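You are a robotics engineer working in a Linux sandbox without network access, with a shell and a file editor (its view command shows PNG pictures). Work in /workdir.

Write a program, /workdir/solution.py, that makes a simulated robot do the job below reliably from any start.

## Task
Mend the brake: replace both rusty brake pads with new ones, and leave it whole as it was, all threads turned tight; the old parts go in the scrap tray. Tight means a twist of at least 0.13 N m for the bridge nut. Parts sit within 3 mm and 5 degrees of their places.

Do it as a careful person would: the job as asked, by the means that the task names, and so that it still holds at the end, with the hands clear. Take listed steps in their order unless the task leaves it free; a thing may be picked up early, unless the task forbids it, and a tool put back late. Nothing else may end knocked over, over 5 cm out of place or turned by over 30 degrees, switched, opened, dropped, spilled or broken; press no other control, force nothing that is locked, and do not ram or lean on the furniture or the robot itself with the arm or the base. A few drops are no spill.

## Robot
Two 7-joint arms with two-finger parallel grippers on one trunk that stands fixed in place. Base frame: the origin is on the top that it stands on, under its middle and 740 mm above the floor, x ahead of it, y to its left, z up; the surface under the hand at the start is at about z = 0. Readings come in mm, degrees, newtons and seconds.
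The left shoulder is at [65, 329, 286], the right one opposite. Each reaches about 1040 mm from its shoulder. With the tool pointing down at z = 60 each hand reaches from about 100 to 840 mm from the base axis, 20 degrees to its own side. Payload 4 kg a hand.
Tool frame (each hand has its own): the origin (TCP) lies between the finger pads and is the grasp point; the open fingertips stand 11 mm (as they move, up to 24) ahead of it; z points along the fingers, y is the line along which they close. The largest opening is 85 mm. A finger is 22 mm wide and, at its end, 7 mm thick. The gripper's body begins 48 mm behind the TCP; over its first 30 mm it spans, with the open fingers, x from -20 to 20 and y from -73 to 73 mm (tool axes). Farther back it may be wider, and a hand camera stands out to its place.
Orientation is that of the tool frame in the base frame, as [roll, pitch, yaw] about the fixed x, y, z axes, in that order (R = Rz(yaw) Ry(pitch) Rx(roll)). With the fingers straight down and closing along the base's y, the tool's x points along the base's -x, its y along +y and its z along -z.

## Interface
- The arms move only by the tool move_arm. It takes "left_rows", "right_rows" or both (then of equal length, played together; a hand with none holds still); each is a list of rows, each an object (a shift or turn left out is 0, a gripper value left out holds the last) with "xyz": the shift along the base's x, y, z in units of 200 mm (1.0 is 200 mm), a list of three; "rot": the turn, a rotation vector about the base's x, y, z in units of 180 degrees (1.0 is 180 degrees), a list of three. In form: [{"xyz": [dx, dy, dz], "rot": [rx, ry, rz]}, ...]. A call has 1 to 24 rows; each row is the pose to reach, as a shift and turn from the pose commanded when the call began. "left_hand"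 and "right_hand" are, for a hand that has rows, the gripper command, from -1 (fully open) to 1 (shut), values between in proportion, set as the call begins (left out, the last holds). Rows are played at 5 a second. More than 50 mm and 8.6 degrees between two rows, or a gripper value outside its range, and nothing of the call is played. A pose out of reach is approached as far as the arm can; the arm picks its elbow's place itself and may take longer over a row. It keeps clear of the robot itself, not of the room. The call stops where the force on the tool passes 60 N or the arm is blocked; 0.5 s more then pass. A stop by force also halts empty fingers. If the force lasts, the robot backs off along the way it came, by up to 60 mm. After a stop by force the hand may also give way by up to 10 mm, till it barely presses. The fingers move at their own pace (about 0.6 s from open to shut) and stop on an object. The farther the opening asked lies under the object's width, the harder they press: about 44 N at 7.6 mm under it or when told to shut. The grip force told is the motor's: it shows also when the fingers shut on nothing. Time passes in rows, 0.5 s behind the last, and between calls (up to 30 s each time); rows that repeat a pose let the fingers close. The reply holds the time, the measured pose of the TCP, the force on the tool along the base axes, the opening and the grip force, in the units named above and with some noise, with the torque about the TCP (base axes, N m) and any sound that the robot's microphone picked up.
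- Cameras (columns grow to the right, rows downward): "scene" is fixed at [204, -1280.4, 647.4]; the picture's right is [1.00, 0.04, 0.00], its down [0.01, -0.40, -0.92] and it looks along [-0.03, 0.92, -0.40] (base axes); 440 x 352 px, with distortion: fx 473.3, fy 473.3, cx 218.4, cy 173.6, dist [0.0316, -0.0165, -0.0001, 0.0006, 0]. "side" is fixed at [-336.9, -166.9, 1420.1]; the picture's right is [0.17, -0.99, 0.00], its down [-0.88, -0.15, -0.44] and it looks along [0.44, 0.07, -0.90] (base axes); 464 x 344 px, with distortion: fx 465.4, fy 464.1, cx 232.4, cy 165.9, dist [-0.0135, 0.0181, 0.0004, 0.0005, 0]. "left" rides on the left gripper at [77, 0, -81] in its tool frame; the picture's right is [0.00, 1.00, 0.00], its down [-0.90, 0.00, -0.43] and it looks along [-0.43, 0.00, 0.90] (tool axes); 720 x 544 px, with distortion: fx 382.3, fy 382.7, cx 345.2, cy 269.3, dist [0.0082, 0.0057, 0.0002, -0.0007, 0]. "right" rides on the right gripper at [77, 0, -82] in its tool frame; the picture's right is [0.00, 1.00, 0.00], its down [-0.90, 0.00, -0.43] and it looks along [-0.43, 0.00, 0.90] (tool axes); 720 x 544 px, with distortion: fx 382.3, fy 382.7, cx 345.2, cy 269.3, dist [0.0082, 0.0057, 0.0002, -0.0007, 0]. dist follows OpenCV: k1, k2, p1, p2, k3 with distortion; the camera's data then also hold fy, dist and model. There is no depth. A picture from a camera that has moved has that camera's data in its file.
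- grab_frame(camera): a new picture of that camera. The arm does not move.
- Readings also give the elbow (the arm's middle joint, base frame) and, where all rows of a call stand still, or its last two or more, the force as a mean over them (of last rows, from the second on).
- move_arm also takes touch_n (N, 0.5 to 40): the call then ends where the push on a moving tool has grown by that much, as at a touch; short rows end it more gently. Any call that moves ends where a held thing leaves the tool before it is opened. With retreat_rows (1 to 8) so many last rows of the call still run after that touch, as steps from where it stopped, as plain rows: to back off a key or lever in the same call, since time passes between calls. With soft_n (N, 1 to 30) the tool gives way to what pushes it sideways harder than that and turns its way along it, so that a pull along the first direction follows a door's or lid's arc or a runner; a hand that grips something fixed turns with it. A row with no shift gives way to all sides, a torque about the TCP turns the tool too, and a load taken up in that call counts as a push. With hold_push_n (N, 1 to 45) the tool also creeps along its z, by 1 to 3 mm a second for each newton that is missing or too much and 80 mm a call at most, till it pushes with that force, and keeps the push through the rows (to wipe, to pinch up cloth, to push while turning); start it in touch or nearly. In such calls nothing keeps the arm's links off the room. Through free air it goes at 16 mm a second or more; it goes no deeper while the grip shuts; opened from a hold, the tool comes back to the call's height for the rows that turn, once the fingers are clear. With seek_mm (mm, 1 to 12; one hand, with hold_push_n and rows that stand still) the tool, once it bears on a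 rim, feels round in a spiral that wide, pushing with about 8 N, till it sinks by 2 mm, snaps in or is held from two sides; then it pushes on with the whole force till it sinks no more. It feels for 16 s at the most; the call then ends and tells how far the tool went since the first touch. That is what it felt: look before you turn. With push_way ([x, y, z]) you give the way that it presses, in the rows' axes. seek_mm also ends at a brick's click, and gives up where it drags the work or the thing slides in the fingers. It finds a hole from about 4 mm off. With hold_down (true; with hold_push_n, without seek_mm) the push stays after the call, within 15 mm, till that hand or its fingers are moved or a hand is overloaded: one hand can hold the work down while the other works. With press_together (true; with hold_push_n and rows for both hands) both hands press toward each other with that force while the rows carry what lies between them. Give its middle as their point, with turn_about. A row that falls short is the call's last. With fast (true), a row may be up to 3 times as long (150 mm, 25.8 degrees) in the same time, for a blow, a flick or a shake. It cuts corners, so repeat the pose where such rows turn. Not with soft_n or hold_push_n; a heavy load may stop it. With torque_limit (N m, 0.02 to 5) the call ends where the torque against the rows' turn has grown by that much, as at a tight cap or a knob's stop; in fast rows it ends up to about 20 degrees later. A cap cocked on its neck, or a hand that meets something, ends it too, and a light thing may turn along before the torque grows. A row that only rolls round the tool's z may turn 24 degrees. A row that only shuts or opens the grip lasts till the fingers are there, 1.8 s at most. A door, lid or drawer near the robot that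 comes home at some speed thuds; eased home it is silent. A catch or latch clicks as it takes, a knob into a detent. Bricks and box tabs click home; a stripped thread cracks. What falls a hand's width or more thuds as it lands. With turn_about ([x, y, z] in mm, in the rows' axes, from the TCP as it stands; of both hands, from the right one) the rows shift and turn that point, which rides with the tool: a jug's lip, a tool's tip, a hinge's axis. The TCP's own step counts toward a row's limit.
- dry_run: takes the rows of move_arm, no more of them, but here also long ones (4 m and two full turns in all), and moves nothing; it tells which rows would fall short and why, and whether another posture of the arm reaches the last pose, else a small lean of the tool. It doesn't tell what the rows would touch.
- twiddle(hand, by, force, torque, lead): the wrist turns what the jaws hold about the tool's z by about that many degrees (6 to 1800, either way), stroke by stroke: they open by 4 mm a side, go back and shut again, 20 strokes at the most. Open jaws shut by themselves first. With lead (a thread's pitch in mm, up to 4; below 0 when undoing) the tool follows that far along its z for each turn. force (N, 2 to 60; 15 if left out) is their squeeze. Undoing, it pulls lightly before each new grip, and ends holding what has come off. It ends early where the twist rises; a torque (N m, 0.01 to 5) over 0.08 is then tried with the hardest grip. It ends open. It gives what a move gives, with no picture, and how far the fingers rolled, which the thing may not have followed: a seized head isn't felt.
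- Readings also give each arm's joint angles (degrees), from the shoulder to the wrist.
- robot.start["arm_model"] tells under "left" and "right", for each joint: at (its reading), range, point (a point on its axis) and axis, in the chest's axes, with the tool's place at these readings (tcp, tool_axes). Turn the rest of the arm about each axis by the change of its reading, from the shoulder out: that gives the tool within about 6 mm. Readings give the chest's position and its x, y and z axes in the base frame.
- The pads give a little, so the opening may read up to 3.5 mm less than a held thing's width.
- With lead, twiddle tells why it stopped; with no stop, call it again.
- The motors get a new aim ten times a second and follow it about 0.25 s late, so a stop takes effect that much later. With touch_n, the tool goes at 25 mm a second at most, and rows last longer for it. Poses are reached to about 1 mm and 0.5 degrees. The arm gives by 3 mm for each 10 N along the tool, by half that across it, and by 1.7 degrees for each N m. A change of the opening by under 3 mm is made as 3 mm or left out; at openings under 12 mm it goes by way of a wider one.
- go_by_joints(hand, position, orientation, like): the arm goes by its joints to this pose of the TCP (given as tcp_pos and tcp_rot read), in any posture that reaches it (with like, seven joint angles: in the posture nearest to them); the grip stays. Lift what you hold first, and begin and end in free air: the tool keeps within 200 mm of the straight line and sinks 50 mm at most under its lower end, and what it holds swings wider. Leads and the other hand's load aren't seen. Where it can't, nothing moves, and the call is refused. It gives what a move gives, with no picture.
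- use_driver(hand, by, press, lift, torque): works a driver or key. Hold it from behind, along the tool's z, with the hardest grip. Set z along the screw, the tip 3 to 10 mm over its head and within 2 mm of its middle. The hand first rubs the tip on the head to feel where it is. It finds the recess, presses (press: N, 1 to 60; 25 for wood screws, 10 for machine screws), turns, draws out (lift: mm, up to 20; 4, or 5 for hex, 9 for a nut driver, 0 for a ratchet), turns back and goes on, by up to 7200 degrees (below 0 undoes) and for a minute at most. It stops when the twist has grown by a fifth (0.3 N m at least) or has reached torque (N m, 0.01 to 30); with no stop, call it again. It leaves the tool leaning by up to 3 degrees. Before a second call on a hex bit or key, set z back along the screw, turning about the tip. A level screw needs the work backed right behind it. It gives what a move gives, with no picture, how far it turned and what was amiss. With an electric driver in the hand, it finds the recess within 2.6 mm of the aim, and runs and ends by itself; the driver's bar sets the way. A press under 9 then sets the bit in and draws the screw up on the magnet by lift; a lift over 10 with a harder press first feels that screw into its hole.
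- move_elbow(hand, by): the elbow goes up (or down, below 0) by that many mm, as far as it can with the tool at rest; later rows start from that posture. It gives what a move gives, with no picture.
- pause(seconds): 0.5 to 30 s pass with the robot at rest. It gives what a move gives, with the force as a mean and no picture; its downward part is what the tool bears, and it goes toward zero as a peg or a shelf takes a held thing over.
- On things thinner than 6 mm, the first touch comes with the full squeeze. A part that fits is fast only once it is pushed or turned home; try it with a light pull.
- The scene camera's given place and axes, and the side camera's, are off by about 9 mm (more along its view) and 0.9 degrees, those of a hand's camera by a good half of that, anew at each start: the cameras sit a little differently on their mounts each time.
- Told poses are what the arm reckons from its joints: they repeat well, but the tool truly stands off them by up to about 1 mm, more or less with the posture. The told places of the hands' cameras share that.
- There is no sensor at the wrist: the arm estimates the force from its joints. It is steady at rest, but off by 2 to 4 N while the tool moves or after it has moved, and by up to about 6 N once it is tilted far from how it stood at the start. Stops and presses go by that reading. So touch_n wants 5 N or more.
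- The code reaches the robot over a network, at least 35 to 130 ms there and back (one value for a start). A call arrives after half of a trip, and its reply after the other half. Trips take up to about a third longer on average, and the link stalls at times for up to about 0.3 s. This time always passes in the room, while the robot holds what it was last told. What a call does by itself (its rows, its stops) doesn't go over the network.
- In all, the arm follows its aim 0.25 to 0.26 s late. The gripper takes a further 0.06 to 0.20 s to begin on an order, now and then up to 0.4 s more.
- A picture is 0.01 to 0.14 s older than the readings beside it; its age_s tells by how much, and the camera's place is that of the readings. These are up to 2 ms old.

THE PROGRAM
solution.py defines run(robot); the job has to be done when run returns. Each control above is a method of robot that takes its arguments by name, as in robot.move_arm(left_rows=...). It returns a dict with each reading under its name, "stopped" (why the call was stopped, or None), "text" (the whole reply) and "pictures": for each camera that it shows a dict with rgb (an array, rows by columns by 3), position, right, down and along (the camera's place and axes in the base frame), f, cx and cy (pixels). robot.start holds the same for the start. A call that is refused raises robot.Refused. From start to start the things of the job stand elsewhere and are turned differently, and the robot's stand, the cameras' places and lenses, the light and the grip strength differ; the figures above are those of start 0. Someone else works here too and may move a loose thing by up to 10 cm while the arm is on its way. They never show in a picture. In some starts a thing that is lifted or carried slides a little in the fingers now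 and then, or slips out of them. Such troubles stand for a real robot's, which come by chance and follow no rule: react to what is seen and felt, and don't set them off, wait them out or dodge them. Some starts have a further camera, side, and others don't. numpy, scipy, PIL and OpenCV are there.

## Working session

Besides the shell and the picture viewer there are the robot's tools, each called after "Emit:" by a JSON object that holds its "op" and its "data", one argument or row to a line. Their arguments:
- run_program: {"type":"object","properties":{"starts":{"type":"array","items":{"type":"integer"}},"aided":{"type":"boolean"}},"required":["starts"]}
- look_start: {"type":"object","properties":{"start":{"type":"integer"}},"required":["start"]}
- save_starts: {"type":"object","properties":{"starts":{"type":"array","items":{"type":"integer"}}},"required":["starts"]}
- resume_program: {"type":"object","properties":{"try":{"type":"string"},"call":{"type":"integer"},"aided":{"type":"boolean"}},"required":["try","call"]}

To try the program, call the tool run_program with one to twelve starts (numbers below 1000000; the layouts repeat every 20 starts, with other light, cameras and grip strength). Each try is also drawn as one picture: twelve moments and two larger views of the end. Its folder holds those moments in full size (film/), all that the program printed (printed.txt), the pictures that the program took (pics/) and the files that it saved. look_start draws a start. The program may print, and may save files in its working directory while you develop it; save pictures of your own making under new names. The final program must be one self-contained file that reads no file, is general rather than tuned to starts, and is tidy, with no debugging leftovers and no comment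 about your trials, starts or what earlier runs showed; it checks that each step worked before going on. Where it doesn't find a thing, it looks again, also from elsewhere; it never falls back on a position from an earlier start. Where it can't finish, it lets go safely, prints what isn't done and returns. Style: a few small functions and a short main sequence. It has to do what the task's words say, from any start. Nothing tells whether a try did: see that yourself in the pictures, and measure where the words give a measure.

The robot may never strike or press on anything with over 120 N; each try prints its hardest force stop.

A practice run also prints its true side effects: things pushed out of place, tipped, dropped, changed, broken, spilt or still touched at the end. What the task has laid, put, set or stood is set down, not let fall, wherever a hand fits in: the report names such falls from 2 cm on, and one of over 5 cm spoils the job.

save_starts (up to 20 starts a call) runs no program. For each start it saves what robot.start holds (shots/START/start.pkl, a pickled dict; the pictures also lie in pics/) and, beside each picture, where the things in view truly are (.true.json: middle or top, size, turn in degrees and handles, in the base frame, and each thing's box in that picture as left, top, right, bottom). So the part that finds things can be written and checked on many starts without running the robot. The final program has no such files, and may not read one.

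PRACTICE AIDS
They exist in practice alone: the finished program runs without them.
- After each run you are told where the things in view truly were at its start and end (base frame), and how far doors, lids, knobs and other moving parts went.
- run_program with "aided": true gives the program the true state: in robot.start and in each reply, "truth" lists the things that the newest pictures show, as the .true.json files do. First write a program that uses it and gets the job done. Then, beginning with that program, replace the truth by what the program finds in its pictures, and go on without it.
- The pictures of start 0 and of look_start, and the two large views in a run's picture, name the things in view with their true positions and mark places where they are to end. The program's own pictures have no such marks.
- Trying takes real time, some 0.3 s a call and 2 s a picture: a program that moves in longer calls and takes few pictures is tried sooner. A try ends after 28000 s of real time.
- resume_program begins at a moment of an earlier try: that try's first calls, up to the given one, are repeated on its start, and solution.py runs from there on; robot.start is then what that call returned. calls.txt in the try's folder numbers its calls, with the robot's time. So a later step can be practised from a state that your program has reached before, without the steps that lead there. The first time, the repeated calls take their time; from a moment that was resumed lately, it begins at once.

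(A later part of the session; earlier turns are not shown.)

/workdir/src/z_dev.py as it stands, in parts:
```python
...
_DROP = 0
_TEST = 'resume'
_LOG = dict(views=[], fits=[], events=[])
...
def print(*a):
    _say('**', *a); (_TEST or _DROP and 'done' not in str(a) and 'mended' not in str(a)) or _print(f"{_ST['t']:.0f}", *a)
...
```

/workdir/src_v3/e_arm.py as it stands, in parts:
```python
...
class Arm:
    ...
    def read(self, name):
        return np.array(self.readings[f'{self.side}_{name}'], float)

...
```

View /workdir/runs/037_start1/film.png

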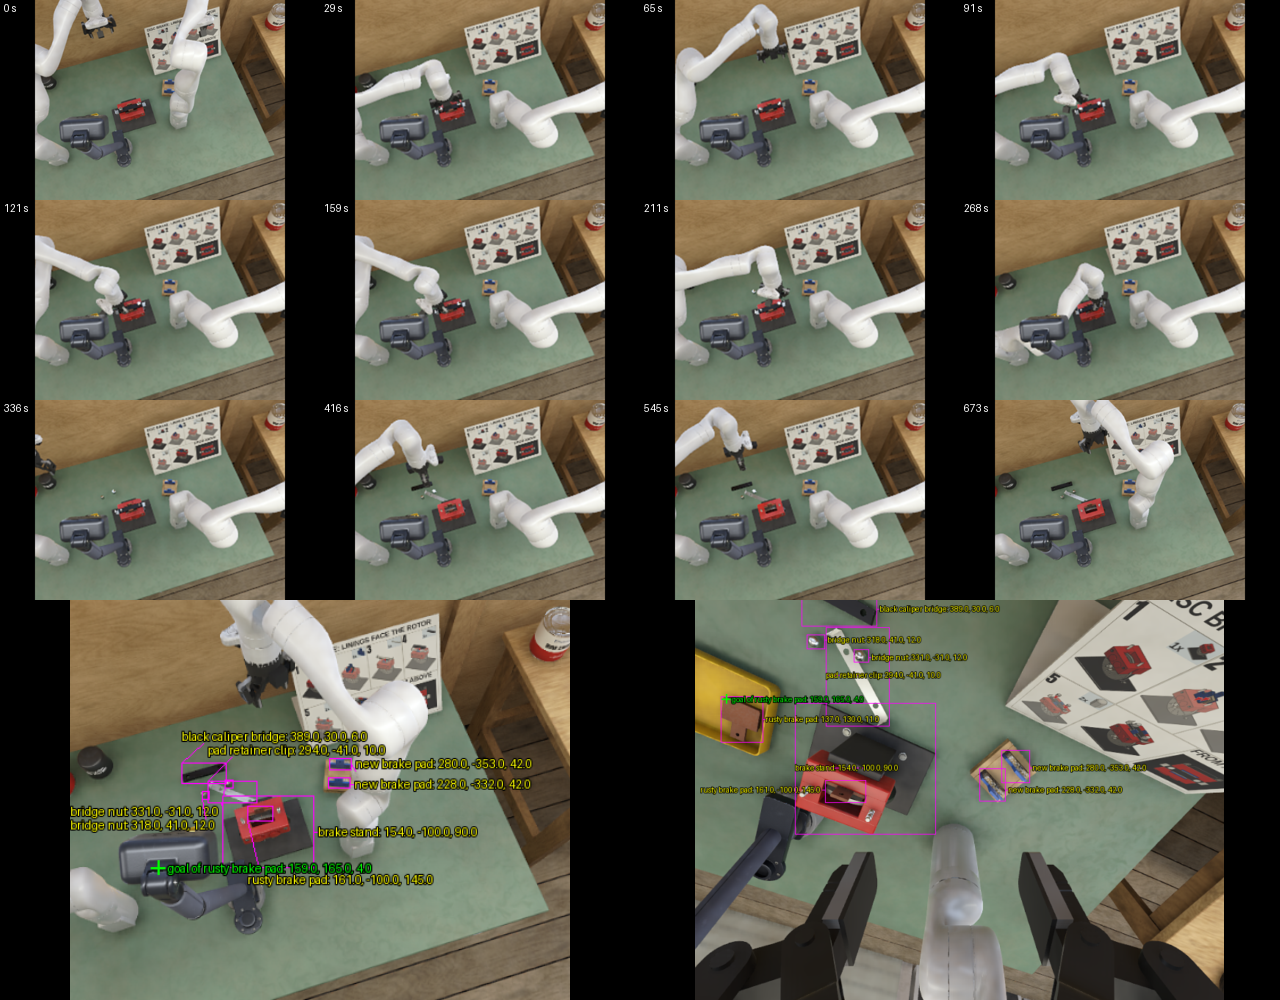

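```bash
cd /workdir; sed -i "s/^_TEST = 'resume'/_TEST = None/" src/z_dev.py; sh build.sh final; awk 'length>120{print FILENAME": "FNR}' solution.py; python3 - <<'E'
import ast,re,collections
s=open('solution.py').read(); t=ast.parse(s)
names=[n.name for n in ast.walk(t) if isinstance(n,(ast.FunctionDef,ast.ClassDef))]
for n in t.body:
    if isinstance(n,ast.Assign):
        for x in ast.walk(n.targets[0]):
            if isinstance(x,ast.Name): names.append(x.id)
for n in set(names):
    if len(re.findall(r'\b'+n+r'\b',s))<2: print('unused',n)
print(sorted([(n.end_lineno-n.lineno+1,n.name) for n in ast.walk(t) if isinstance(n,ast.FunctionDef)])[-8:])
E
cat src/a_geom.py src/e_arm.py
```

```text
1495 solution.py
unused run
[(20, 'calibrate'), (20, 'set_down'), (20, 'track'), (21, 'colour_masks'), (22, 'outline'), (25, 'fit'), (27, 'guesses'), (29, 'choose')]
"""Mend the brake: strip the caliper, swap both pads, and build it up again.

Lengths are in mm and angles in degrees. Poses are 4 x 4 matrices. The brake's
frame lies on the table between the studs, x along the bridge, y toward the
bracket. A part's frame lies in the middle of its underside.
"""
import itertools
from collections import namedtuple
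from functools import lru_cache

import cv2
import numpy as np
from scipy.ndimage import map_coordinates
from scipy.spatial import ConvexHull
from scipy.spatial.transform import Rotation

inv, norm = np.linalg.inv, np.linalg.norm


class Trouble(Exception):
    """A step did not work."""


class Missing(Trouble):
    """A thing was sought everywhere in vain."""


# ---------------------------------------------------------------- poses

def wrap(angle, period=360):
    return (angle + period / 2) % period - period / 2


def moved(step):
    """The pose for a shift and a rotation vector, six numbers."""
    pose = np.eye(4)
    pose[:3, :3] = cv2.Rodrigues(np.radians(np.array(step[3:], float)))[0]
    pose[:3, 3] = step[:3]
    return pose


def step_of(pose):
    return np.r_[pose[:3, 3], Rotation.from_matrix(pose[:3, :3]).as_rotvec(degrees=True)]


def at(x=0, y=0, z=0, yaw=0):
    return moved((x, y, z, 0, 0, yaw))


def tool(x, y, z, heading=0, lean=0):
    """The tool pointing down, its camera toward heading, leaning about its closing line."""
    return at(x, y, z, heading) @ moved((0, 0, 0, 180, 0, 0)) @ moved((0, 0, 0, 0, lean, 0))


def nudged(pose, frame, step):
    """The pose after a step that is given in another frame's axes."""
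    return frame @ moved(step) @ inv(frame) @ pose


def above(pose, height):
    return at(z=height) @ pose


def yaw_of(pose):
    return np.degrees(np.arctan2(pose[1, 0], pose[0, 0]))


def heading_of(pose):
    return np.degrees(np.arctan2(pose[0, 1], -pose[1, 1]))


def lean_of(pose):
    return np.degrees(np.arccos(min(1, abs(pose[2, 2]))))


def apart(a, b):
    return norm(a[:2, 3] - b[:2, 3])


def place(pose, points):
    return np.asarray(points, float) @ pose[:3, :3].T + pose[:3, 3]


# ---------------------------------------------------------------- moving an arm

CROSSING = 235


class Arm:
    def __init__(self, robot, side, readings):
        self.robot, self.side, self.readings = robot, side, readings
        self.sign = 1 if side == 'left' else -1
        self.shoulder = np.add(readings['arm_model'][side]['point'][1], readings['chest position'])
        picture, camera = readings['pictures'][side], np.eye(4)
        camera[:3] = np.column_stack([picture[key] for key in ('right', 'down', 'along', 'position')])
        self.mount = inv(self.pose) @ moved(step_of(camera))
        self.calibrated, self.resting, self.load = False, False, None

    def read(self, name):
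        return np.array(self.readings[f'{self.side}_{name}'], float)

    @property
    def pose(self):
        turn = Rotation.from_euler('xyz', self.read('tcp_rot'), degrees=True).as_rotvec(degrees=True)
        return moved(np.r_[self.read('tcp_pos'), turn])

    @property
    def opening(self):
        return float(self.read('gripper_width'))

    def look(self):
        return View(self.robot.grab_frame(camera=self.side)['pictures'][self.side], self)

    def bearing(self, pose):
        x, y = place(pose, WRIST)[:2] - self.shoulder[:2]
        return np.degrees(np.arctan2(y, x))

    def twist(self, pose):
        """How far the wrist is rolled from the middle of its range in this pose."""
        return wrap(heading_of(pose) - self.bearing(pose))

    def strain(self, pose):
        """How awkward a pose is for this arm; infinite where it is out of reach."""
        wrist, twist = place(pose, WRIST) - self.shoulder, abs(self.twist(pose))
        to_other = norm(place(pose, WRIST)[:2] - self.shoulder[:2] * (1, -1))
        if not 245 < norm(wrist) < 728 or norm(wrist[:2]) < 150 or to_other < 130:
            return np.inf
        cramped = max(0, 270 - norm(wrist[:2])) + max(0, 220 - to_other)
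        return max(0, norm(wrist) - 690) + cramped + max(twist / 20, twist - 115)

    def path(self, goals, stride=48, swing=8.2):
        """Poses along straight lines through the goals, turning the way that the wrist has room for."""
        start, poses = self.pose, []
        rolled = -self.sign * self.read('joint angles')[6]
        twist = rolled + wrap(self.twist(start) - rolled)
        for goal in goals:
            turn = wrap(heading_of(goal) - heading_of(start))
            twist += turn - wrap(self.bearing(goal) - self.bearing(start))
            if abs(twist) > 185 and (abs(turn) > 35 or apart(goal, start) > 60):
                turn, twist = turn - 360 * np.sign(twist), twist - 360 * np.sign(twist)
            shift, lean = goal[:3, 3] - start[:3, 3], step_of(at(yaw=-turn) @ goal @ inv(start))[3:]
            count = int(max(norm(shift) / stride, np.hypot(turn, norm(lean)) / swing)) + 1
            for share in np.arange(1, count + 1) / count:
                poses.append(at(yaw=turn * share) @ moved(np.r_[0, 0, 0, lean * share]) @ start)
                poses[-1][:3, 3] = start[:3, 3] + shift * share
            start = goal
        return poses

    def steps_to(self, poses):
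        here = self.pose
        return [np.r_[pose[:3, 3] - here[:3, 3], step_of(pose @ inv(here))[3:]] for pose in poses]

    def rows(self, steps):
        return {f'{self.side}_rows': [{'xyz': (s[:3] / 200).tolist(), 'rot': (s[3:] / 180).tolist()} for s in steps]}

    def play(self, steps, opening=None, **limits):
        """Play one call. Tells whether it was stopped; raises if the load is lost."""
        if opening is not None:
            limits[f'{self.side}_hand'] = float(np.clip(1 - 2 * opening / 85, -1, 1))
        width = self.opening
        try:
            self.readings.update(self.robot.move_arm(**self.rows(steps), **limits))
        except self.robot.Refused as refusal:
            raise Trouble(f'a move was refused: {refusal}')
        stopped = self.readings['stopped']
        if self.load and (self.opening < width / 2 or 'left the tool' in (stopped or '')):
            part, self.load = self.load, None
            part.lose()
            raise Trouble(f'the {part.name} slipped out of the fingers')
        return bool(stopped)

    def reaches(self, goals):
        rows = self.rows(self.steps_to(self.path(goals, 400, 60)))
        try:
            return 'every row is in reach' in self.robot.dry_run(**rows)['text']
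        except self.robot.Refused:
            return False

    def go(self, *goals, opening=None, slack=4):
        poses = self.path(goals)
        while poses:
            now, poses = poses[:21], poses[21:]
            stopped = self.play(self.steps_to(now), opening)
            miss = self.steps_to(now[-1:])[0]
            if stopped and slack < 10 or norm(miss[:3]) > slack or norm(miss[3:]) > slack:
                raise Trouble(f'the {self.side} arm did not get to {now[-1][:3, 3].round()}')

    def clear(self, pose, load=()):
        """This pose, raised where need be till the fingers and these points in them pass over all on the table."""
        lowest = place(pose, [(0, 0, 25), *load])[:, 2].min()
        return above(pose, max(0, CROSSING - lowest))

    def route(self, start, goal, load=()):
        """Up, across and down."""
        if apart(start, goal) < 15:
            return [goal]
        raised = [(self.clear(pose, load), pose) for pose in (start, goal)]
        return [high for high, pose in raised if high[2, 3] > pose[2, 3] + 2] + [goal]

    @property
    def load_points(self):
        return place(self.load.offset, corners(self.load.shape)) if self.load else ()

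    def travel(self, goal, opening=None):
        self.go(*self.route(self.pose, goal, self.load_points), opening=opening)

    def shift(self, rise=0., turn=0., wait=0, hold=0, **options):
        """Move along and about the vertical, standing still for some rows before or after."""
        count = int(abs(turn) / 23.5) + 1
        shares = [0] * wait + list(np.arange(1, count + 1) / count) + [1] * hold
        return self.play([share * np.array([0, 0, rise, 0, 0, turn]) for share in shares], **options)

    def feel_to(self, height, force, stride=4, line=(0, 0, 1)):
        """Move along a line to this height of the TCP, or till something stops it twice. Gives the height left."""
        for _ in range(5):
            before = self.pose[2, 3]
            way = np.r_[line, 0, 0, 0] * (height - before) / line[2]
            count = min(int(norm(way) / stride) + 1, 23)
            self.play(np.linspace(way / count, way, count), touch_n=force)
            if abs(self.pose[2, 3] - height) < 1.5 or abs(self.pose[2, 3] - before) < 1:
                break
        return abs(height - self.pose[2, 3])

    def grip(self, opening):
        self.shift(opening=opening)
        return self.opening

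    def rise(self, height):
        """Go up to this height, drawing the hand in where it would be out of reach there."""
        if self.pose[2, 3] < height - 2:
            goal = above(self.pose, height - self.pose[2, 3])
            wrist = place(goal, WRIST) - self.shoulder
            share = np.sqrt(700 ** 2 - wrist[2] ** 2) / norm(wrist[:2])
            self.go(at(*wrist[:2] * min(0, share - 1)) @ goal, slack=200)

    def unwind(self):
        """Go by the joints to a plain posture, high over the table."""
        self.rise(380)
        try:
            self.readings.update(self.robot.go_by_joints(
                hand=self.side, position=[310, self.sign * 200, 450], orientation=[180, 0, -self.sign * 25],
                like=[30, 0, 0, 85, 0, 95, 0]))
        except self.robot.Refused as refusal:
            print(refusal)

    def fold(self, resting):
        """Swing the hand over its own shoulder, out of the other arm's way or back to the table."""
        way = [tool(x, self.sign * y, 460, self.sign * 40) for x, y in ((290, 220), (130, 400), (-150, 640))]
        if resting and not self.resting:
            self.unwind()
            self.go(*way, slack=200)
        elif self.resting and not resting:
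            self.go(*way[1::-1], slack=200)
        self.resting = resting
```

```bash
cd /workdir; cat src/f_bench.py
```

```text
# ---------------------------------------------------------------- the bench: knowing where things are

LEVEL = (3, 3, .5, 0, 0, 4)
GOOD, LIKELY, SURE, MOST_LEAD = .45, .85, 1.2, .4
WALL, WORK_AREA = 415, np.array([(-400, -150), (330, 300)])
CELL, MAP_CORNER, MAP_SIZE = 5, np.array([-200, -700]), (220, 280)


def cells(points):
    """The row and column of each point on the map of the table."""
    return ((np.asarray(points)[..., :2] - MAP_CORNER) / CELL).round().astype(int).clip(0, np.subtract(MAP_SIZE, 1))


class Bench:
    def __init__(self, robot):
        readings = dict(robot.start)
        self.arms = [Arm(robot, side, readings) for side in ('left', 'right')]
        self.stand = Part('brake', 'red', STAND, (0, 360, []))
        self.tray = Part('scrap tray', 'yellow', TRAY, (0, 180, []), body=TRAY_WALLS)
        self.nuts, self.bridge, self.clip = [make_nut(), make_nut()], make_bridge(), make_clip()
        self.old_pads = [make_pad('rusty pad', 'rust') for _ in range(2)]
        self.new_pads = [make_pad('new pad', 'blue') for _ in range(2)]
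        self.parts = [self.stand, self.tray, self.bridge, self.clip, *self.nuts, *self.old_pads, *self.new_pads]
        self.bare = np.zeros(MAP_SIZE, bool)

    def others(self, part):
        return [p for p in self.parts if p.known and p is not part and (part.known or p.holder is not part)]

    def is_twin(self, part, pose):
        """Whether another part of the same kind is known to lie like this."""
        return any(other.name == part.name and part.same(other.pose, pose) for other in self.others(part))

    def seat(self, part, seat):
        part.seat, part.lead = seat, MOST_LEAD
        part.put(self.stand.pose @ seat, self.stand)

    def match(self, view, part, pose, spans=(5, 5, 0, 0, 0, 4), spread=LEVEL, frame=None):
        """Fit a part near a pose; gives how well it fits, and the pose."""
        view.hiders[1:] = [(p.body, p.pose) for p in self.others(part)]
        frame = part.base(pose) if frame is None else frame
        return fit([view], part.shape, sweep(view, part.shape, pose, frame, spans), frame, spread)

    def fit_standing(self, view, nut, pose, slack):
        """Fit a standing nut within some slack of its place, however it is turned."""
        spans, spread = (slack, slack, 0, 0, 0, 10), (slack, slack, .4, 0, 0, 20)
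        return max((self.match(view, nut, pose @ at(yaw=yaw), spans, spread) for yaw in (0, -20, 20)),
                   key=lambda found: found[0] + cover(view, nut, found[1]) / 2)

    def refit(self, view, part):
        """Fit a part about where it was. It is turned end for end once the views so far favour that."""
        if part.rest.period == 60:
            found = self.fit_standing(view, part, part.pose, .01 if part.holder is self.stand else 4)
            if part.holder is not self.stand and bore_on_top(view, found[1]) * found[1][2, 2] > .2:
                return self.fit_standing(view, part, part.base(found[1]) @ part.rests[2 * part.upright].pose, 4)
            return found
        fits = [self.match(view, part, pose) for pose in part.either_way(part.pose)[:1 + part.movable]]
        rates = [bore(view, pose) if part.shape is NUT else quality + cover(view, part, pose) / 2
                 for quality, pose in fits]
        lead = part.lead + rates[0] - rates[-1]
        part.lead = min(abs(lead), MOST_LEAD)
        return fits[0 if lead >= 0 else -1]

    def track(self, view, part, may_turn=False):
        """Update the pose of a part from a view. It is a trouble if it no longer lies about as it did."""
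        if part.holder:
            self.track(view, part.holder)
        seated, before = part.holder is self.stand, part.pose
        if seated and part.shape is not NUT:
            return
        quality, pose = self.refit(view, part)
        score = quality + cover(view, part, pose)
        if quality < .6 and score < SURE and not seated:
            near = part.base(before)[:3, 3]
            for rival, other in self.search(view, part, near, 150, part.rests, near[2:], 0)[:1]:
                if rival > max(LIKELY, score + .2) and not part.same(other, pose):
                    quality = score = 0
        if quality > GOOD or score > LIKELY:
            part.put(pose, part.holder)
        elif not seated and score < .6:
            part.lose()
        if not part.known or not (may_turn or part.same(before, part.pose)):
            raise Trouble(f'the {part.name} does not lie as it did')

    def track_load(self, view):
        """Update how the carried part sits in the fingers, in which it may have slid down or drooped."""
        arm, part = self.arm, self.arm.load
        frame = at(*arm.pose[:3, 3], heading_of(arm.pose))
        lever = place(inv(frame) @ part.pose, corners(part.shape[:1]).mean(0))[0]
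        spans, spread = (2, 0, 2, 0, 4, 0), (1, .3, 2, .3, 3, .3)
        if part.shape is NUT:
            spans, spread = (0, 0, 2, 0, 0, 0), (.2, .2, 2, 0, 0, 0)
        fits = [self.match(view, part, nudged(part.pose, frame, (0, 0, -slide, 0, droop * np.sign(lever), 0)),
                           spans, spread, frame)
                for slide in (0, -4, 4, -8, 8, 12, 16) for droop in (0, 8)[:1 + (abs(lever) > 20)]]
        quality, pose = max(fits, key=lambda f: f[0] + .1 * (f is fits[0]))
        if quality > GOOD:
            part.put(pose, arm)

    def sits(self, view, part):
        """Whether a view shows a part down in its seat, neither gone nor standing proud."""
        self.track(view, self.stand)
        home, *proud = [self.match(view, part, above(part.pose, gap), (1, 1, 0, 0, 0, 0), (1, 1, 1, 0, 0, 1))[0]
                        for gap in (0, 8, 16)]
        return home > max(.35, max(proud) - .15)

    def search(self, view, part, near, reach, rests, floors=(0, 154, 174), play=5):
        """Look for a part near a place, within some play of these floors. Gives scores and poses, the best first."""
        def wanted(spot):
            on_stand = spot[2] < 154 or norm(spot[:2] - self.stand.pose[:2, 3]) < 90
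            return on_stand and norm(spot[:2] - near[:2]) < reach and self.beyond(spot) < 110

        view.hiders[1:] = [(p.body, p.pose) for p in self.others(part)]
        slack, found, rests = [min(5, part.size / 16)] * 2, [], rests[:2] if part.shape is NUT else rests
        for floor in floors[:1 + 2 * part.movable]:
            for score, guess in best(guesses(view, part, rests, floor, wanted))[:8]:
                tilt = [10 * (part.tilt(guess) > 3)] * 2
                for pose in part.either_way(guess)[:2 - any(tilt)] if score > .2 else ():
                    quality, pose = self.match(view, part, pose, (*slack, 0, 0, 0, 8), (*slack, play, *tilt, 5))
                    found.append((quality + cover(view, part, pose), pose))
        return best(fitted for fitted in found if not self.is_twin(part, fitted[1]))

    def nearest_inside(self, point):
        """The place nearest to a point in the area round the brake where the hands may roam."""
        return place(self.stand.pose, (*place(inv(self.stand.pose), point)[:2].clip(*WORK_AREA), 0))[:2]

    def beyond(self, point):
        return 0 if self.stand.offset is None else norm(point[:2] - self.nearest_inside(point))

    def under_brake(self, pose):
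        """Whether this is low down by the brake, where the caliper may hang over things."""
        return pose[2, 3] < 60 and apart(pose, self.stand.pose) < 140

    def in_tray(self, part, pose):
        return self.tray.known and all(np.abs(place(inv(self.tray.pose), part.base(pose)[:3, 3])) < (79, 59, 30))

    def floors(self, part, pose):
        """The heights of all that a part may lie on at this place."""
        x, y, _ = place(inv(self.stand.pose), part.base(pose)[:3, 3])
        if part.movable and abs(x) < 110 and -70 < y < 80:
            return (7.5, 138) if y > 43 else (7.5, 154)
        if part.movable and self.in_tray(part, pose):
            return 4,
        return (0, 8, 22) if part in self.new_pads else (0,)

    def fit_both(self, views, part, pose):
        """Fit a part to two views, lying level on some floor or else askew. Gives a score and the pose."""
        starts = [pose, max((self.match(views[1], part, pose, (span, span, 0, 0, 0, 0)) for span in (1, 5, 12)),
                            key=lambda f: f[0] + cover(views[1], part, f[1]))[1]]
        tilt = 10 * (part.shape is not NUT and part.movable)
        spread = (5, 5, 20, tilt * (not part.long or part.tilt(pose) > 3), tilt, 5)
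        rival, askew = fit(views, part.shape, pose, part.base(pose), spread, starts=starts)
        base = part.base(askew)
        gap = min((base[2, 3] - floor for floor in self.floors(part, askew)), key=abs)
        base[2, 3] -= gap
        quality, pose = fit(views, part.shape, base @ part.rest_of(askew).pose, base, (3, 3, 0, 0, 0, 4))
        lowest = place(askew, corners(part.shape))[:, 2].min()
        if part.movable and rival > quality + .12 and lowest > -5 and (gap > 8 or part.tilt(askew) > 4):
            quality, pose = rival, askew
        else:
            quality = max(quality, rival - .02 * abs(gap) - .02 * part.tilt(askew))
        return quality + np.mean([cover(view, part, pose) for view in views]), pose

    def measure(self, part, near):
        """Look closer at a part from two sides. Gives a score and its pose."""
        views, found = [self.look_down(near, 290, side) for side in (50, -50)], (0, at(*near))
        for margin, rests in [(0, part.rests), (.2, part.tumbles())][:1 + (part.movable and part.shape is not NUT)]:
            if found[0] < SURE:
                roughs = self.search(views[0], part, near, 60, rests)
                fits = [self.fit_both(views, part, pose) for _, pose in roughs[:6]]
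                found = best([found] + [(score, pose) for score, pose in fits
                                        if score > found[0] + margin and not self.is_twin(part, pose)])[0]
        return found

    def meets_wall(self, pose):
        return place(inv(self.stand.pose) @ pose, hand_points(85))[:, 1].max() > WALL

    def can_go(self, goals):
        return not any(map(self.meets_wall, self.arm.path(goals))) and self.arm.reaches(goals)

    def look_down(self, point, height, aside=0):
        """A view from over a point of the table, or from as near to it as the arm gets with ease."""
        arm, spot = self.arm, self.nearest_inside(point)
        for share in (0, .2, .4, .6, 1) * 2:
            x, y = spot + share * ((330, arm.sign * 70) - spot) + aside * self.stand.pose[:2, 1]
            poses = [tool(x, y, height, yaw_of(self.stand.pose) + turn) for turn in (0, 180, 90, 270)]
            for cost, pose in best((-arm.strain(pose) - 10 * (i > 1), pose) for i, pose in enumerate(poses)):
                if cost > -50 and place(inv(pose), point)[0] < 60 and self.can_go(arm.route(arm.pose, pose)):
                    arm.travel(pose, None if arm.load else 85)
                    return self.chart(arm.look())
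            if share == 1:
                arm.unwind()
        return arm.look()

    def chart(self, view):
        """Note on the map where a view from high up shows bare table."""
        if view.tool[2, 3] > 350:
            points = np.c_[np.argwhere(np.ones(MAP_SIZE)) * CELL + MAP_CORNER, np.zeros(self.bare.size)]
            ahead = place(inv(view.camera), points)[:, 2] > 100
            pixels = view.project(points)
            seen = ahead & view.shows(pixels) & ~view.hidden(points, *view.hiders[0], 2)
            self.bare[seen.reshape(MAP_SIZE)] = view.mask('green')[tuple(pixels[seen].astype(int).T[::-1])]
        return view

    def footprints(self, parts):
        outlines = [cells(place(p.pose, corners(p.shape)))[:, ::-1] for p in parts if p.known]
        return paint(np.zeros(MAP_SIZE, np.uint8), outlines, 1)

    def big_things(self):
        """The map of all that stands on the table or round it, leaving out small things."""
        _, labels, stats, _ = cv2.connectedComponentsWithStats((~self.bare).astype(np.uint8))
        return ~self.bare & (stats[labels, 4] > 250)

    def scan(self, part):
        """Look for a part where it was last, then from other places and lower down, then with the other hand."""
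        places = list(place(self.stand.pose, [(230, 0, 0), (-170, 80, 0), (0, 0, 0), (0, 220, 0), (250, -100, 0),
                                              (-250, 220, 0), (-100, -130, 0)]))
        if part is self.tray:
            places.insert(0, places.pop(1))
        if part.offset is not None:
            places.insert(0, part.pose[:3, 3])
        for arm, height in itertools.product([self.arm] if self.arm.load else self.arms_in_turn(), (400, 290)):
            self.use(arm)
            found = [(0, at())]
            for point in places:
                for score, rough in self.search(self.look_down(point, height), part, point, 500, part.rests)[:3]:
                    if score > .6 and all(apart(rough, pose) > 20 for _, pose in found):
                        found.append(self.measure(part, part.base(rough)[:3, 3]))
                    if found[-1][0] > SURE - .25 * (part.shape is NUT):
                        return found[-1][1]
            if best(found)[0][0] > LIKELY:
                return best(found)[0][1]

    def on_stud(self, nut):
        """Whether a look from straight above shows a nut on its stud."""
        view = self.look_down(nut.pose[:3, 3], 300)
        self.track(view, self.stand)
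        quality, pose = self.fit_standing(view, nut, self.stand.pose @ nut.seat, .01)
        return quality + cover(view, nut, pose) > LIKELY

    def find(self, part):
        """Make sure of where a part is. One that slipped where its seat still guided it is first felt for there."""
        if part.known:
            return
        seat = None if part.seat is None else self.stand.pose @ part.seat

        def over_seat(pose, low, high):
            return seat is not None and apart(pose, seat) < 6 and low < pose[2, 3] - seat[2, 3] < high

        guided = over_seat(part.pose, 1, part.depth + 15)
        in_seat = guided or part.shape is NUT and over_seat(part.pose, -20, 150) and self.on_stud(part)
        pose = None if in_seat else self.scan(part)
        if seat is not None and (pose is None or over_seat(pose, -20, 8) and part.tilt(pose) < 3):
            self.seat(part, part.seat)
        elif pose is None:
            raise Missing(f'the {part.name} is nowhere to be seen')
        else:
            part.put(pose)

    def find_brake(self):
        for x, y, heading in ((290, 20, 0), (260, 0, -90), (250, -150, -45), (280, 180, -45)):
            self.arm.travel(tool(x, y, 450, heading), 85)
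            for score, pose in self.search(self.arm.look(), self.stand, (x, y), 1000, self.stand.rests)[:1]:
                if score > .85:
                    self.stand.put(pose)
                    for part, seat in zip([self.clip, self.bridge, *self.nuts, *self.old_pads],
                                          [CLIP_SEAT, BRIDGE_SEAT, *NUT_SEATS, *PAD_SEATS]):
                        self.seat(part, seat)
                    return
        raise Trouble('the brake is nowhere to be seen')

    def calibrate(self):
        """Learn how the hand's camera sits on its mount, from views of the brake all round."""
        arm, stand = self.arm, self.stand
        views, starts = [], []
        spots = sorted((stand.pose @ at(yaw=turn) @ tool(-25, 0, 275) for turn in range(0, 360, 90)), key=arm.strain)
        spots = sorted(spots[:3], key=arm.twist, reverse=arm.twist(arm.pose) > 0)
        for spot in [above(spots[0], 110)] + spots:
            arm.travel(spot, 85)
            views.append(arm.look())
            views[-1].hiders[1:] = [(p.body, p.pose) for p in self.others(stand)]
            rough = sweep(views[-1], STAND, stand.pose, stand.pose, (16, 16, 0, 0, 0, 0))
            starts.append(self.match(views[-1], stand, rough, (4, 4, 0, 0, 0, 2), (5, 5, 6, 1, 1, 2),
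                                     above(stand.pose, 154))[1])
        flat, told = at(*stand.pose[:2, 3], 0, yaw_of(stand.pose)), arm.mount
        quality, pose = fit(views, STAND, flat, flat, (20, 20, 0, 0, 0, 5), (5, 5, 6, 1, 1, 1), starts)
        if quality < .6:
            arm.mount = told
            raise Trouble(f'the views of the {arm.side} camera do not agree')
        stand.put(pose)
        arm.calibrated = True

    def arms_in_turn(self):
        return sorted(self.arms, key=lambda arm: arm is not self.arm)

    def use(self, arm):
        """Make this the working arm, the other resting. Unless it carries something, it takes a plain posture."""
        self.arms[1 - self.arms.index(arm)].fold(True)
        self.arm = arm
        arm.fold(False)
        if not arm.load:
            arm.unwind()
        if self.stand.offset is None:
            self.find_brake()
        if not arm.calibrated:
            self.calibrate()
```

```bash
cd /workdir; cp solution.py solution_038.py; rm -rf src_v4; cp -r src src_v4; md5sum solution.py; grep -n "truth\|pickle\|open(" solution.py
```

```text
493c829f174a41682a6d36d6378c6ebe  solution.py
```

Emit:
{"op": "run_program", "data": {
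  "starts": [59,60,61,62,63,64,65,66,67,68,69,70]
}}

```text
start 59: the program ran to its end; ended at 1993 s after 1131 calls; force stops 0; side effects: none; picture: runs/038_start59/film.png
truly, at the start (base frame, mm): new brake pad middle [433.0, -299.0, 42.0], turned -14.0 degrees; new brake pad middle [447.0, -245.0, 42.0], turned -14.0 degrees; pad retainer clip middle [318.0, -106.0, 164.0], turned -45.0 degrees; black caliper bridge middle [318.0, -106.0, 162.0], turned -45.0 degrees; bridge nut middle [285.0, -73.0, 180.0], turned -45.0 degrees; bridge nut middle [351.0, -139.0, 180.0], turned -45.0 degrees; rusty brake pad middle [310.0, -114.0, 145.0], turned -45.0 degrees; rusty brake pad middle [326.0, -98.0, 145.0], turned 135.0 degrees; scrap top [134.0, 92.0, 4.0], turned -45.0 degrees; brake stand middle [322.0, -103.0, 90.0], turned -45.0 degrees; slotted pad block middle [440.0, -272.0, 11.0], turned -14.0 degrees
truly, at the end (base frame, mm): new brake pad middle [310.0, -113.0, 145.0], turned -45.0 degrees; new brake pad middle [327.0, -97.0, 145.0], turned 135.0 degrees; pad retainer clip middle [319.0, -106.0, 164.0], turned -45.0 degrees; black caliper bridge middle [318.0, -106.0, 162.0], turned -45.0 degrees; bridge nut middle [285.0, -72.0, 180.0], turned -105.0 degrees; bridge nut middle [351.0, -139.0, 180.0], turned 74.0 degrees; rusty brake pad middle [177.0, 82.0, 38.0], turned -45.0 degrees; rusty brake pad middle [127.0, 131.0, 38.0], turned 135.0 degrees; scrap top [134.0, 92.0, 4.0], turned -45.0 degrees
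the bridge nut slipped out of the fingers
the left arm did not get to [268. -55. 260.]
the rusty pad slipped out of the fingers
the new pad slipped out of the fingers
the fingers did not shut squarely on the new pad
the fingers did not shut squarely on the new pad
the fingers did not shut squarely on the new pad
the fingers did not shut squarely on the new pad
the fingers did not shut squarely on the new pad
the fingers did not shut squarely on the new pad
the fingers did not shut squarely on the new pad
the fingers did not shut squarely on the new pad
the fingers did not shut squarely on the new pad
the new pad slipped out of the fingers
the bridge nut slipped out of the fingers
the brake is mended

start 60: the program ran to its end; ended at 976 s after 525 calls; force stops 0; side effects: none; picture: runs/038_start60/film.png
truly, at the start (base frame, mm): new brake pad middle [193.0, -154.0, 42.0], turned -68.0 degrees; new brake pad middle [245.0, -133.0, 42.0], turned -68.0 degrees; pad retainer clip middle [250.0, 50.0, 164.0], turned -90.0 degrees; black caliper bridge middle [250.0, 50.0, 162.0], turned -90.0 degrees; bridge nut middle [250.0, 97.0, 180.0], turned -90.0 degrees; bridge nut middle [250.0, 3.0, 180.0], turned -90.0 degrees; rusty brake pad middle [238.0, 50.0, 145.0], turned -90.0 degrees; rusty brake pad middle [262.0, 50.0, 145.0], turned 90.0 degrees; scrap top [260.0, 320.0, 4.0], turned -90.0 degrees; brake stand middle [255.0, 50.0, 90.0], turned -90.0 degrees; brake leaflet middle [445.0, -350.0, 133.0], turned -93.0 degrees; scrap tray middle [260.0, 320.0, 18.0], turned -90.0 degrees; slotted pad block middle [219.0, -143.0, 11.0], turned -68.0 degrees
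truly, at the end (base frame, mm): new brake pad middle [238.0, 49.0, 145.0], turned -90.0 degrees; new brake pad middle [262.0, 49.0, 145.0], turned 90.0 degrees; pad retainer clip middle [250.0, 49.0, 164.0], turned -90.0 degrees; black caliper bridge middle [250.0, 50.0, 162.0], turned -90.0 degrees; bridge nut middle [250.0, 97.0, 180.0], turned 19.0 degrees; bridge nut middle [250.0, 3.0, 180.0], turned -52.0 degrees; rusty brake pad middle [283.0, 353.0, 38.0], turned -90.0 degrees; rusty brake pad middle [287.0, 284.0, 38.0], turned 90.0 degrees; scrap top [260.0, 320.0, 4.0], turned -90.0 degrees; brake stand middle [255.0, 50.0, 90.0], turned -90.0 degrees
the new pad does not lie as it did
the brake is mended

start 61: the program ran to its end; ended at 1092 s after 595 calls; force stops 0; side effects: none; picture: runs/038_start61/film.png
truly, at the start (base frame, mm): new brake pad middle [229.0, -332.0, 42.0], turned -112.0 degrees; new brake pad middle [281.0, -353.0, 42.0], turned -112.0 degrees; pad retainer clip middle [150.0, -100.0, 164.0], turned -90.0 degrees; black caliper bridge middle [150.0, -100.0, 162.0], turned -90.0 degrees; bridge nut middle [150.0, -53.0, 180.0], turned -90.0 degrees; bridge nut middle [150.0, -147.0, 180.0], turned -90.0 degrees; rusty brake pad middle [138.0, -100.0, 145.0], turned -90.0 degrees; rusty brake pad middle [162.0, -100.0, 145.0], turned 90.0 degrees; scrap top [160.0, 170.0, 4.0], turned -90.0 degrees; brake leaflet middle [463.0, -495.0, 133.0], turned -89.0 degrees; slotted pad block middle [255.0, -343.0, 11.0], turned -112.0 degrees; brake stand middle [155.0, -100.0, 90.0], turned -90.0 degrees
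truly, at the end (base frame, mm): new brake pad middle [138.0, -100.0, 145.0], turned -89.0 degrees; new brake pad middle [161.0, -100.0, 145.0], turned 90.0 degrees; pad retainer clip middle [150.0, -99.0, 164.0], turned -90.0 degrees; black caliper bridge middle [151.0, -100.0, 162.0], turned -89.0 degrees; bridge nut middle [150.0, -52.0, 180.0], turned -58.0 degrees; bridge nut middle [151.0, -146.0, 180.0], turned 173.0 degrees; rusty brake pad middle [184.0, 134.0, 38.0], turned -90.0 degrees; rusty brake pad middle [186.0, 206.0, 38.0], turned 89.0 degrees; scrap top [160.0, 170.0, 4.0], turned -90.0 degrees
the new pad slipped out of the fingers
the clip does not lie as it did
the brake is mended

start 62: the program ran to its end; ended at 962 s after 511 calls; force stops 0; side effects: none; picture: runs/038_start62/film.png
truly, at the start (base frame, mm): new brake pad middle [194.0, -163.0, 42.0], turned -84.0 degrees; new brake pad middle [250.0, -157.0, 42.0], turned -84.0 degrees; pad retainer clip middle [250.0, 100.0, 164.0], turned -90.0 degrees; black caliper bridge middle [250.0, 100.0, 162.0], turned -90.0 degrees; bridge nut middle [250.0, 147.0, 180.0], turned -90.0 degrees; bridge nut middle [250.0, 53.0, 180.0], turned -90.0 degrees; rusty brake pad middle [238.0, 100.0, 145.0], turned -90.0 degrees; rusty brake pad middle [262.0, 100.0, 145.0], turned 90.0 degrees; scrap top [260.0, 370.0, 4.0], turned -90.0 degrees; brake stand middle [255.0, 100.0, 90.0], turned -90.0 degrees; brake leaflet middle [526.0, -142.0, 133.0], turned -83.0 degrees; slotted pad block middle [222.0, -160.0, 11.0], turned -84.0 degrees
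truly, at the end (base frame, mm): new brake pad middle [261.0, 101.0, 145.0], turned 90.0 degrees; new brake pad middle [238.0, 101.0, 145.0], turned -91.0 degrees; pad retainer clip middle [250.0, 100.0, 164.0], turned 90.0 degrees; black caliper bridge middle [250.0, 101.0, 162.0], turned -90.0 degrees; bridge nut middle [250.0, 148.0, 180.0], turned 91.0 degrees; bridge nut middle [249.0, 54.0, 180.0], turned 135.0 degrees; rusty brake pad middle [283.0, 407.0, 38.0], turned 90.0 degrees; rusty brake pad middle [283.0, 339.0, 38.0], turned 90.0 degrees; scrap top [260.0, 370.0, 4.0], turned -90.0 degrees; brake stand middle [254.0, 101.0, 90.0], turned -90.0 degrees
the brake is mended

start 63: the program ran to its end; ended at 951 s after 523 calls; force stops 0; side effects: none; picture: runs/038_start63/film.png
truly, at the start (base frame, mm): new brake pad middle [182.0, -244.0, 42.0], turned -103.0 degrees; new brake pad middle [237.0, -256.0, 42.0], turned -103.0 degrees; pad retainer clip middle [200.0, 50.0, 164.0], turned -90.0 degrees; black caliper bridge middle [200.0, 50.0, 162.0], turned -90.0 degrees; bridge nut middle [200.0, 97.0, 180.0], turned -90.0 degrees; bridge nut middle [200.0, 3.0, 180.0], turned -90.0 degrees; rusty brake pad middle [188.0, 50.0, 145.0], turned -90.0 degrees; rusty brake pad middle [212.0, 50.0, 145.0], turned 90.0 degrees; scrap top [210.0, 320.0, 4.0], turned -90.0 degrees; brake stand middle [205.0, 50.0, 90.0], turned -90.0 degrees; brake leaflet middle [481.0, -252.0, 133.0], turned -90.0 degrees; slotted pad block middle [210.0, -250.0, 11.0], turned -103.0 degrees; scrap tray middle [210.0, 320.0, 18.0], turned -90.0 degrees
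truly, at the end (base frame, mm): new brake pad middle [212.0, 50.0, 145.0], turned 89.0 degrees; new brake pad middle [189.0, 50.0, 145.0], turned -91.0 degrees; pad retainer clip middle [200.0, 51.0, 164.0], turned -90.0 degrees; black caliper bridge middle [201.0, 50.0, 162.0], turned -91.0 degrees; bridge nut middle [201.0, 97.0, 180.0], turned 77.0 degrees; bridge nut middle [200.0, 3.0, 180.0], turned -177.0 degrees; rusty brake pad middle [234.0, 283.0, 38.0], turned 90.0 degrees; rusty brake pad middle [236.0, 355.0, 38.0], turned 90.0 degrees; scrap top [210.0, 320.0, 4.0], turned -90.0 degrees; brake stand middle [206.0, 50.0, 90.0], turned -91.0 degrees
the brake is mended

start 64: the program ran to its end; ended at 1073 s after 598 calls; force stops 0; side effects: none; picture: runs/038_start64/film.png
truly, at the start (base frame, mm): new brake pad middle [381.0, -343.0, 42.0], turned -69.0 degrees; new brake pad middle [433.0, -323.0, 42.0], turned -69.0 degrees; pad retainer clip middle [318.0, -106.0, 164.0], turned -45.0 degrees; black caliper bridge middle [318.0, -106.0, 162.0], turned -45.0 degrees; bridge nut middle [285.0, -73.0, 180.0], turned -45.0 degrees; bridge nut middle [351.0, -139.0, 180.0], turned -45.0 degrees; rusty brake pad middle [310.0, -114.0, 145.0], turned -45.0 degrees; rusty brake pad middle [326.0, -98.0, 145.0], turned 135.0 degrees; scrap top [134.0, 92.0, 4.0], turned -45.0 degrees; brake stand middle [322.0, -103.0, 90.0], turned -45.0 degrees; brake leaflet middle [674.0, -66.0, 133.0], turned -41.0 degrees; slotted pad block middle [407.0, -333.0, 11.0], turned -69.0 degrees
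truly, at the end (base frame, mm): new brake pad middle [310.0, -111.0, 145.0], turned -45.0 degrees; new brake pad middle [327.0, -95.0, 145.0], turned 134.0 degrees; pad retainer clip middle [320.0, -103.0, 164.0], turned -45.0 degrees; black caliper bridge middle [320.0, -103.0, 162.0], turned -45.0 degrees; bridge nut middle [286.0, -70.0, 180.0], turned -106.0 degrees; bridge nut middle [352.0, -136.0, 180.0], turned 16.0 degrees; rusty brake pad middle [176.0, 81.0, 38.0], turned -44.0 degrees; rusty brake pad middle [127.0, 129.0, 38.0], turned 135.0 degrees; scrap top [134.0, 92.0, 4.0], turned -45.0 degrees
the brake is mended

start 65: the program ran to its end; ended at 1005 s after 547 calls; force stops 0; side effects: none; picture: runs/038_start65/film.png
truly, at the start (base frame, mm): new brake pad middle [294.0, -207.0, 42.0], turned -67.0 degrees; new brake pad middle [346.0, -185.0, 42.0], turned -67.0 degrees; pad retainer clip middle [250.0, 50.0, 164.0], turned -90.0 degrees; black caliper bridge middle [250.0, 50.0, 162.0], turned -90.0 degrees; bridge nut middle [250.0, 97.0, 180.0], turned -90.0 degrees; bridge nut middle [250.0, 3.0, 180.0], turned -90.0 degrees; rusty brake pad middle [238.0, 50.0, 145.0], turned -90.0 degrees; rusty brake pad middle [262.0, 50.0, 145.0], turned 90.0 degrees; scrap top [260.0, 320.0, 4.0], turned -90.0 degrees; brake stand middle [255.0, 50.0, 90.0], turned -90.0 degrees; black spin-on filter middle [600.0, 470.0, 41.0], turned -90.0 degrees; scrap tray middle [260.0, 320.0, 18.0], turned -90.0 degrees; slotted pad block middle [320.0, -196.0, 11.0], turned -67.0 degrees; caliper paint can middle [580.0, 600.0, 63.0], turned -90.0 degrees
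truly, at the end (base frame, mm): new brake pad middle [237.0, 49.0, 145.0], turned -90.0 degrees; new brake pad middle [261.0, 50.0, 145.0], turned 90.0 degrees; pad retainer clip middle [249.0, 49.0, 164.0], turned -90.0 degrees; black caliper bridge middle [249.0, 49.0, 162.0], turned -90.0 degrees; bridge nut middle [249.0, 97.0, 180.0], turned 141.0 degrees; bridge nut middle [249.0, 3.0, 180.0], turned 137.0 degrees; rusty brake pad middle [284.0, 353.0, 38.0], turned -90.0 degrees; rusty brake pad middle [286.0, 284.0, 38.0], turned 90.0 degrees; scrap top [260.0, 320.0, 4.0], turned -90.0 degrees; brake stand middle [254.0, 50.0, 90.0], turned -90.0 degrees
the bridge does not lie as it did
the brake is mended

start 66: the program ran to its end; ended at 1059 s after 584 calls; force stops 0; side effects: none; picture: runs/038_start66/film.png
truly, at the start (base frame, mm): new brake pad middle [49.0, -226.0, 42.0], turned -84.0 degrees; new brake pad middle [105.0, -220.0, 42.0], turned -84.0 degrees; pad retainer clip middle [200.0, -50.0, 164.0], turned -90.0 degrees; black caliper bridge middle [200.0, -50.0, 162.0], turned -90.0 degrees; bridge nut middle [200.0, -3.0, 180.0], turned -90.0 degrees; bridge nut middle [200.0, -97.0, 180.0], turned -90.0 degrees; rusty brake pad middle [188.0, -50.0, 145.0], turned -90.0 degrees; rusty brake pad middle [212.0, -50.0, 145.0], turned 90.0 degrees; scrap top [210.0, 220.0, 4.0], turned -90.0 degrees; brake leaflet middle [414.0, -435.0, 133.0], turned -96.0 degrees; brake stand middle [205.0, -50.0, 90.0], turned -90.0 degrees
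truly, at the end (base frame, mm): new brake pad middle [212.0, -49.0, 145.0], turned 90.0 degrees; new brake pad middle [188.0, -49.0, 145.0], turned -90.0 degrees; pad retainer clip middle [199.0, -49.0, 164.0], turned -90.0 degrees; black caliper bridge middle [200.0, -50.0, 162.0], turned -90.0 degrees; bridge nut middle [200.0, -2.0, 180.0], turned 3.0 degrees; bridge nut middle [200.0, -96.0, 180.0], turned -178.0 degrees; rusty brake pad middle [232.0, 182.0, 38.0], turned -90.0 degrees; rusty brake pad middle [232.0, 252.0, 38.0], turned 90.0 degrees; scrap top [210.0, 220.0, 4.0], turned -90.0 degrees
the clip does not lie as it did
the brake is mended

start 67: the program ran to its end; ended at 1088 s after 578 calls; force stops 0; side effects: none; picture: runs/038_start67/film.png
truly, at the start (base frame, mm): new brake pad middle [110.0, -171.0, 42.0], turned -103.0 degrees; new brake pad middle [164.0, -184.0, 42.0], turned -103.0 degrees; pad retainer clip middle [200.0, 50.0, 164.0], turned -90.0 degrees; black caliper bridge middle [200.0, 50.0, 162.0], turned -90.0 degrees; bridge nut middle [200.0, 97.0, 180.0], turned -90.0 degrees; bridge nut middle [200.0, 3.0, 180.0], turned -90.0 degrees; rusty brake pad middle [188.0, 50.0, 145.0], turned -90.0 degrees; rusty brake pad middle [212.0, 50.0, 145.0], turned 90.0 degrees; scrap top [210.0, 320.0, 4.0], turned -90.0 degrees; brake stand middle [205.0, 50.0, 90.0], turned -90.0 degrees; scrap tray middle [210.0, 320.0, 18.0], turned -90.0 degrees; black spin-on filter middle [550.0, 470.0, 41.0], turned -90.0 degrees; brake leaflet middle [434.0, -342.0, 133.0], turned -74.0 degrees
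truly, at the end (base frame, mm): new brake pad middle [189.0, 51.0, 145.0], turned -91.0 degrees; new brake pad middle [211.0, 51.0, 145.0], turned 90.0 degrees; pad retainer clip middle [200.0, 51.0, 164.0], turned -90.0 degrees; black caliper bridge middle [201.0, 51.0, 162.0], turned -91.0 degrees; bridge nut middle [200.0, 98.0, 180.0], turned -45.0 degrees; bridge nut middle [200.0, 4.0, 180.0], turned -173.0 degrees; rusty brake pad middle [234.0, 283.0, 38.0], turned -91.0 degrees; rusty brake pad middle [233.0, 353.0, 38.0], turned 91.0 degrees; scrap top [210.0, 320.0, 4.0], turned -90.0 degrees; brake stand middle [205.0, 51.0, 90.0], turned -90.0 degrees
the bridge nut does not lie as it did
the brake is mended

start 68: the program ran to its end; ended at 1212 s after 713 calls; force stops 0; side effects: none; picture: runs/038_start68/film.png
truly, at the start (base frame, mm): new brake pad middle [183.0, -148.0, 42.0], turned -60.0 degrees; new brake pad middle [231.0, -120.0, 42.0], turned -60.0 degrees; pad retainer clip middle [250.0, 100.0, 164.0], turned -90.0 degrees; black caliper bridge middle [250.0, 100.0, 162.0], turned -90.0 degrees; bridge nut middle [250.0, 147.0, 180.0], turned -90.0 degrees; bridge nut middle [250.0, 53.0, 180.0], turned -90.0 degrees; rusty brake pad middle [238.0, 100.0, 145.0], turned -90.0 degrees; rusty brake pad middle [262.0, 100.0, 145.0], turned 90.0 degrees; scrap top [260.0, 370.0, 4.0], turned -90.0 degrees; brake leaflet middle [524.0, -146.0, 133.0], turned -81.0 degrees; brake stand middle [255.0, 100.0, 90.0], turned -90.0 degrees; scrap tray middle [260.0, 370.0, 18.0], turned -90.0 degrees
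truly, at the end (base frame, mm): new brake pad middle [262.0, 101.0, 145.0], turned 90.0 degrees; new brake pad middle [238.0, 101.0, 145.0], turned -90.0 degrees; pad retainer clip middle [251.0, 100.0, 164.0], turned -90.0 degrees; black caliper bridge middle [250.0, 100.0, 162.0], turned -90.0 degrees; bridge nut middle [250.0, 148.0, 180.0], turned 92.0 degrees; bridge nut middle [250.0, 54.0, 180.0], turned -180.0 degrees; rusty brake pad middle [283.0, 406.0, 38.0], turned 90.0 degrees; rusty brake pad middle [283.0, 339.0, 38.0], turned 90.0 degrees; scrap top [260.0, 370.0, 4.0], turned -90.0 degrees; brake stand middle [255.0, 101.0, 90.0], turned -90.0 degrees
the clip slipped out of the fingers
the new pad does not lie as it did
the bridge nut slipped out of the fingers
the bridge nut does not lie as it did
the bridge nut does not lie as it did
the brake is mended

start 69: the program ran to its end; ended at 1071 s after 584 calls; force stops 0; side effects: none; picture: runs/038_start69/film.png
truly, at the start (base frame, mm): new brake pad middle [432.0, -297.0, 42.0], turned -61.0 degrees; new brake pad middle [481.0, -270.0, 42.0], turned -61.0 degrees; pad retainer clip middle [318.0, -106.0, 164.0], turned -45.0 degrees; black caliper bridge middle [318.0, -106.0, 162.0], turned -45.0 degrees; bridge nut middle [285.0, -73.0, 180.0], turned -45.0 degrees; bridge nut middle [351.0, -139.0, 180.0], turned -45.0 degrees; rusty brake pad middle [310.0, -114.0, 145.0], turned -45.0 degrees; rusty brake pad middle [326.0, -98.0, 145.0], turned 135.0 degrees; scrap top [134.0, 92.0, 4.0], turned -45.0 degrees; brake stand middle [322.0, -102.0, 90.0], turned -45.0 degrees; slotted pad block middle [457.0, -283.0, 11.0], turned -61.0 degrees
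truly, at the end (base frame, mm): new brake pad middle [309.0, -115.0, 145.0], turned -45.0 degrees; new brake pad middle [326.0, -98.0, 145.0], turned 135.0 degrees; pad retainer clip middle [318.0, -107.0, 164.0], turned -45.0 degrees; black caliper bridge middle [318.0, -107.0, 162.0], turned -45.0 degrees; bridge nut middle [284.0, -73.0, 180.0], turned 130.0 degrees; bridge nut middle [351.0, -139.0, 180.0], turned 132.0 degrees; rusty brake pad middle [177.0, 82.0, 38.0], turned -45.0 degrees; rusty brake pad middle [128.0, 130.0, 38.0], turned 135.0 degrees; scrap top [134.0, 92.0, 4.0], turned -45.0 degrees
the brake is mended

start 70: the program ran to its end; ended at 981 s after 542 calls; force stops 0; side effects: none; picture: runs/038_start70/film.png
truly, at the start (base frame, mm): new brake pad middle [201.0, -160.0, 42.0], turned -74.0 degrees; new brake pad middle [255.0, -144.0, 42.0], turned -74.0 degrees; pad retainer clip middle [350.0, 100.0, 164.0], turned -90.0 degrees; black caliper bridge middle [350.0, 100.0, 162.0], turned -90.0 degrees; bridge nut middle [350.0, 147.0, 180.0], turned -90.0 degrees; bridge nut middle [350.0, 53.0, 180.0], turned -90.0 degrees; rusty brake pad middle [338.0, 100.0, 145.0], turned -90.0 degrees; rusty brake pad middle [362.0, 100.0, 145.0], turned 90.0 degrees; scrap top [360.0, 370.0, 4.0], turned -90.0 degrees; brake stand middle [355.0, 100.0, 90.0], turned -90.0 degrees; scrap tray middle [360.0, 370.0, 18.0], turned -90.0 degrees; brake leaflet middle [551.0, -243.0, 133.0], turned -88.0 degrees; slotted pad block middle [228.0, -152.0, 11.0], turned -74.0 degrees
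truly, at the end (base frame, mm): new brake pad middle [338.0, 100.0, 145.0], turned -90.0 degrees; new brake pad middle [361.0, 101.0, 145.0], turned 90.0 degrees; pad retainer clip middle [350.0, 100.0, 164.0], turned -90.0 degrees; black caliper bridge middle [350.0, 100.0, 162.0], turned -90.0 degrees; bridge nut middle [349.0, 148.0, 180.0], turned 103.0 degrees; bridge nut middle [350.0, 54.0, 180.0], turned -92.0 degrees; rusty brake pad middle [338.0, 406.0, 38.0], turned 90.0 degrees; rusty brake pad middle [381.0, 338.0, 38.0], turned -90.0 degrees; scrap top [360.0, 370.0, 4.0], turned -90.0 degrees; brake stand middle [354.0, 101.0, 90.0], turned -90.0 degrees
the new pad slipped out of the fingers
the brake is mended
```

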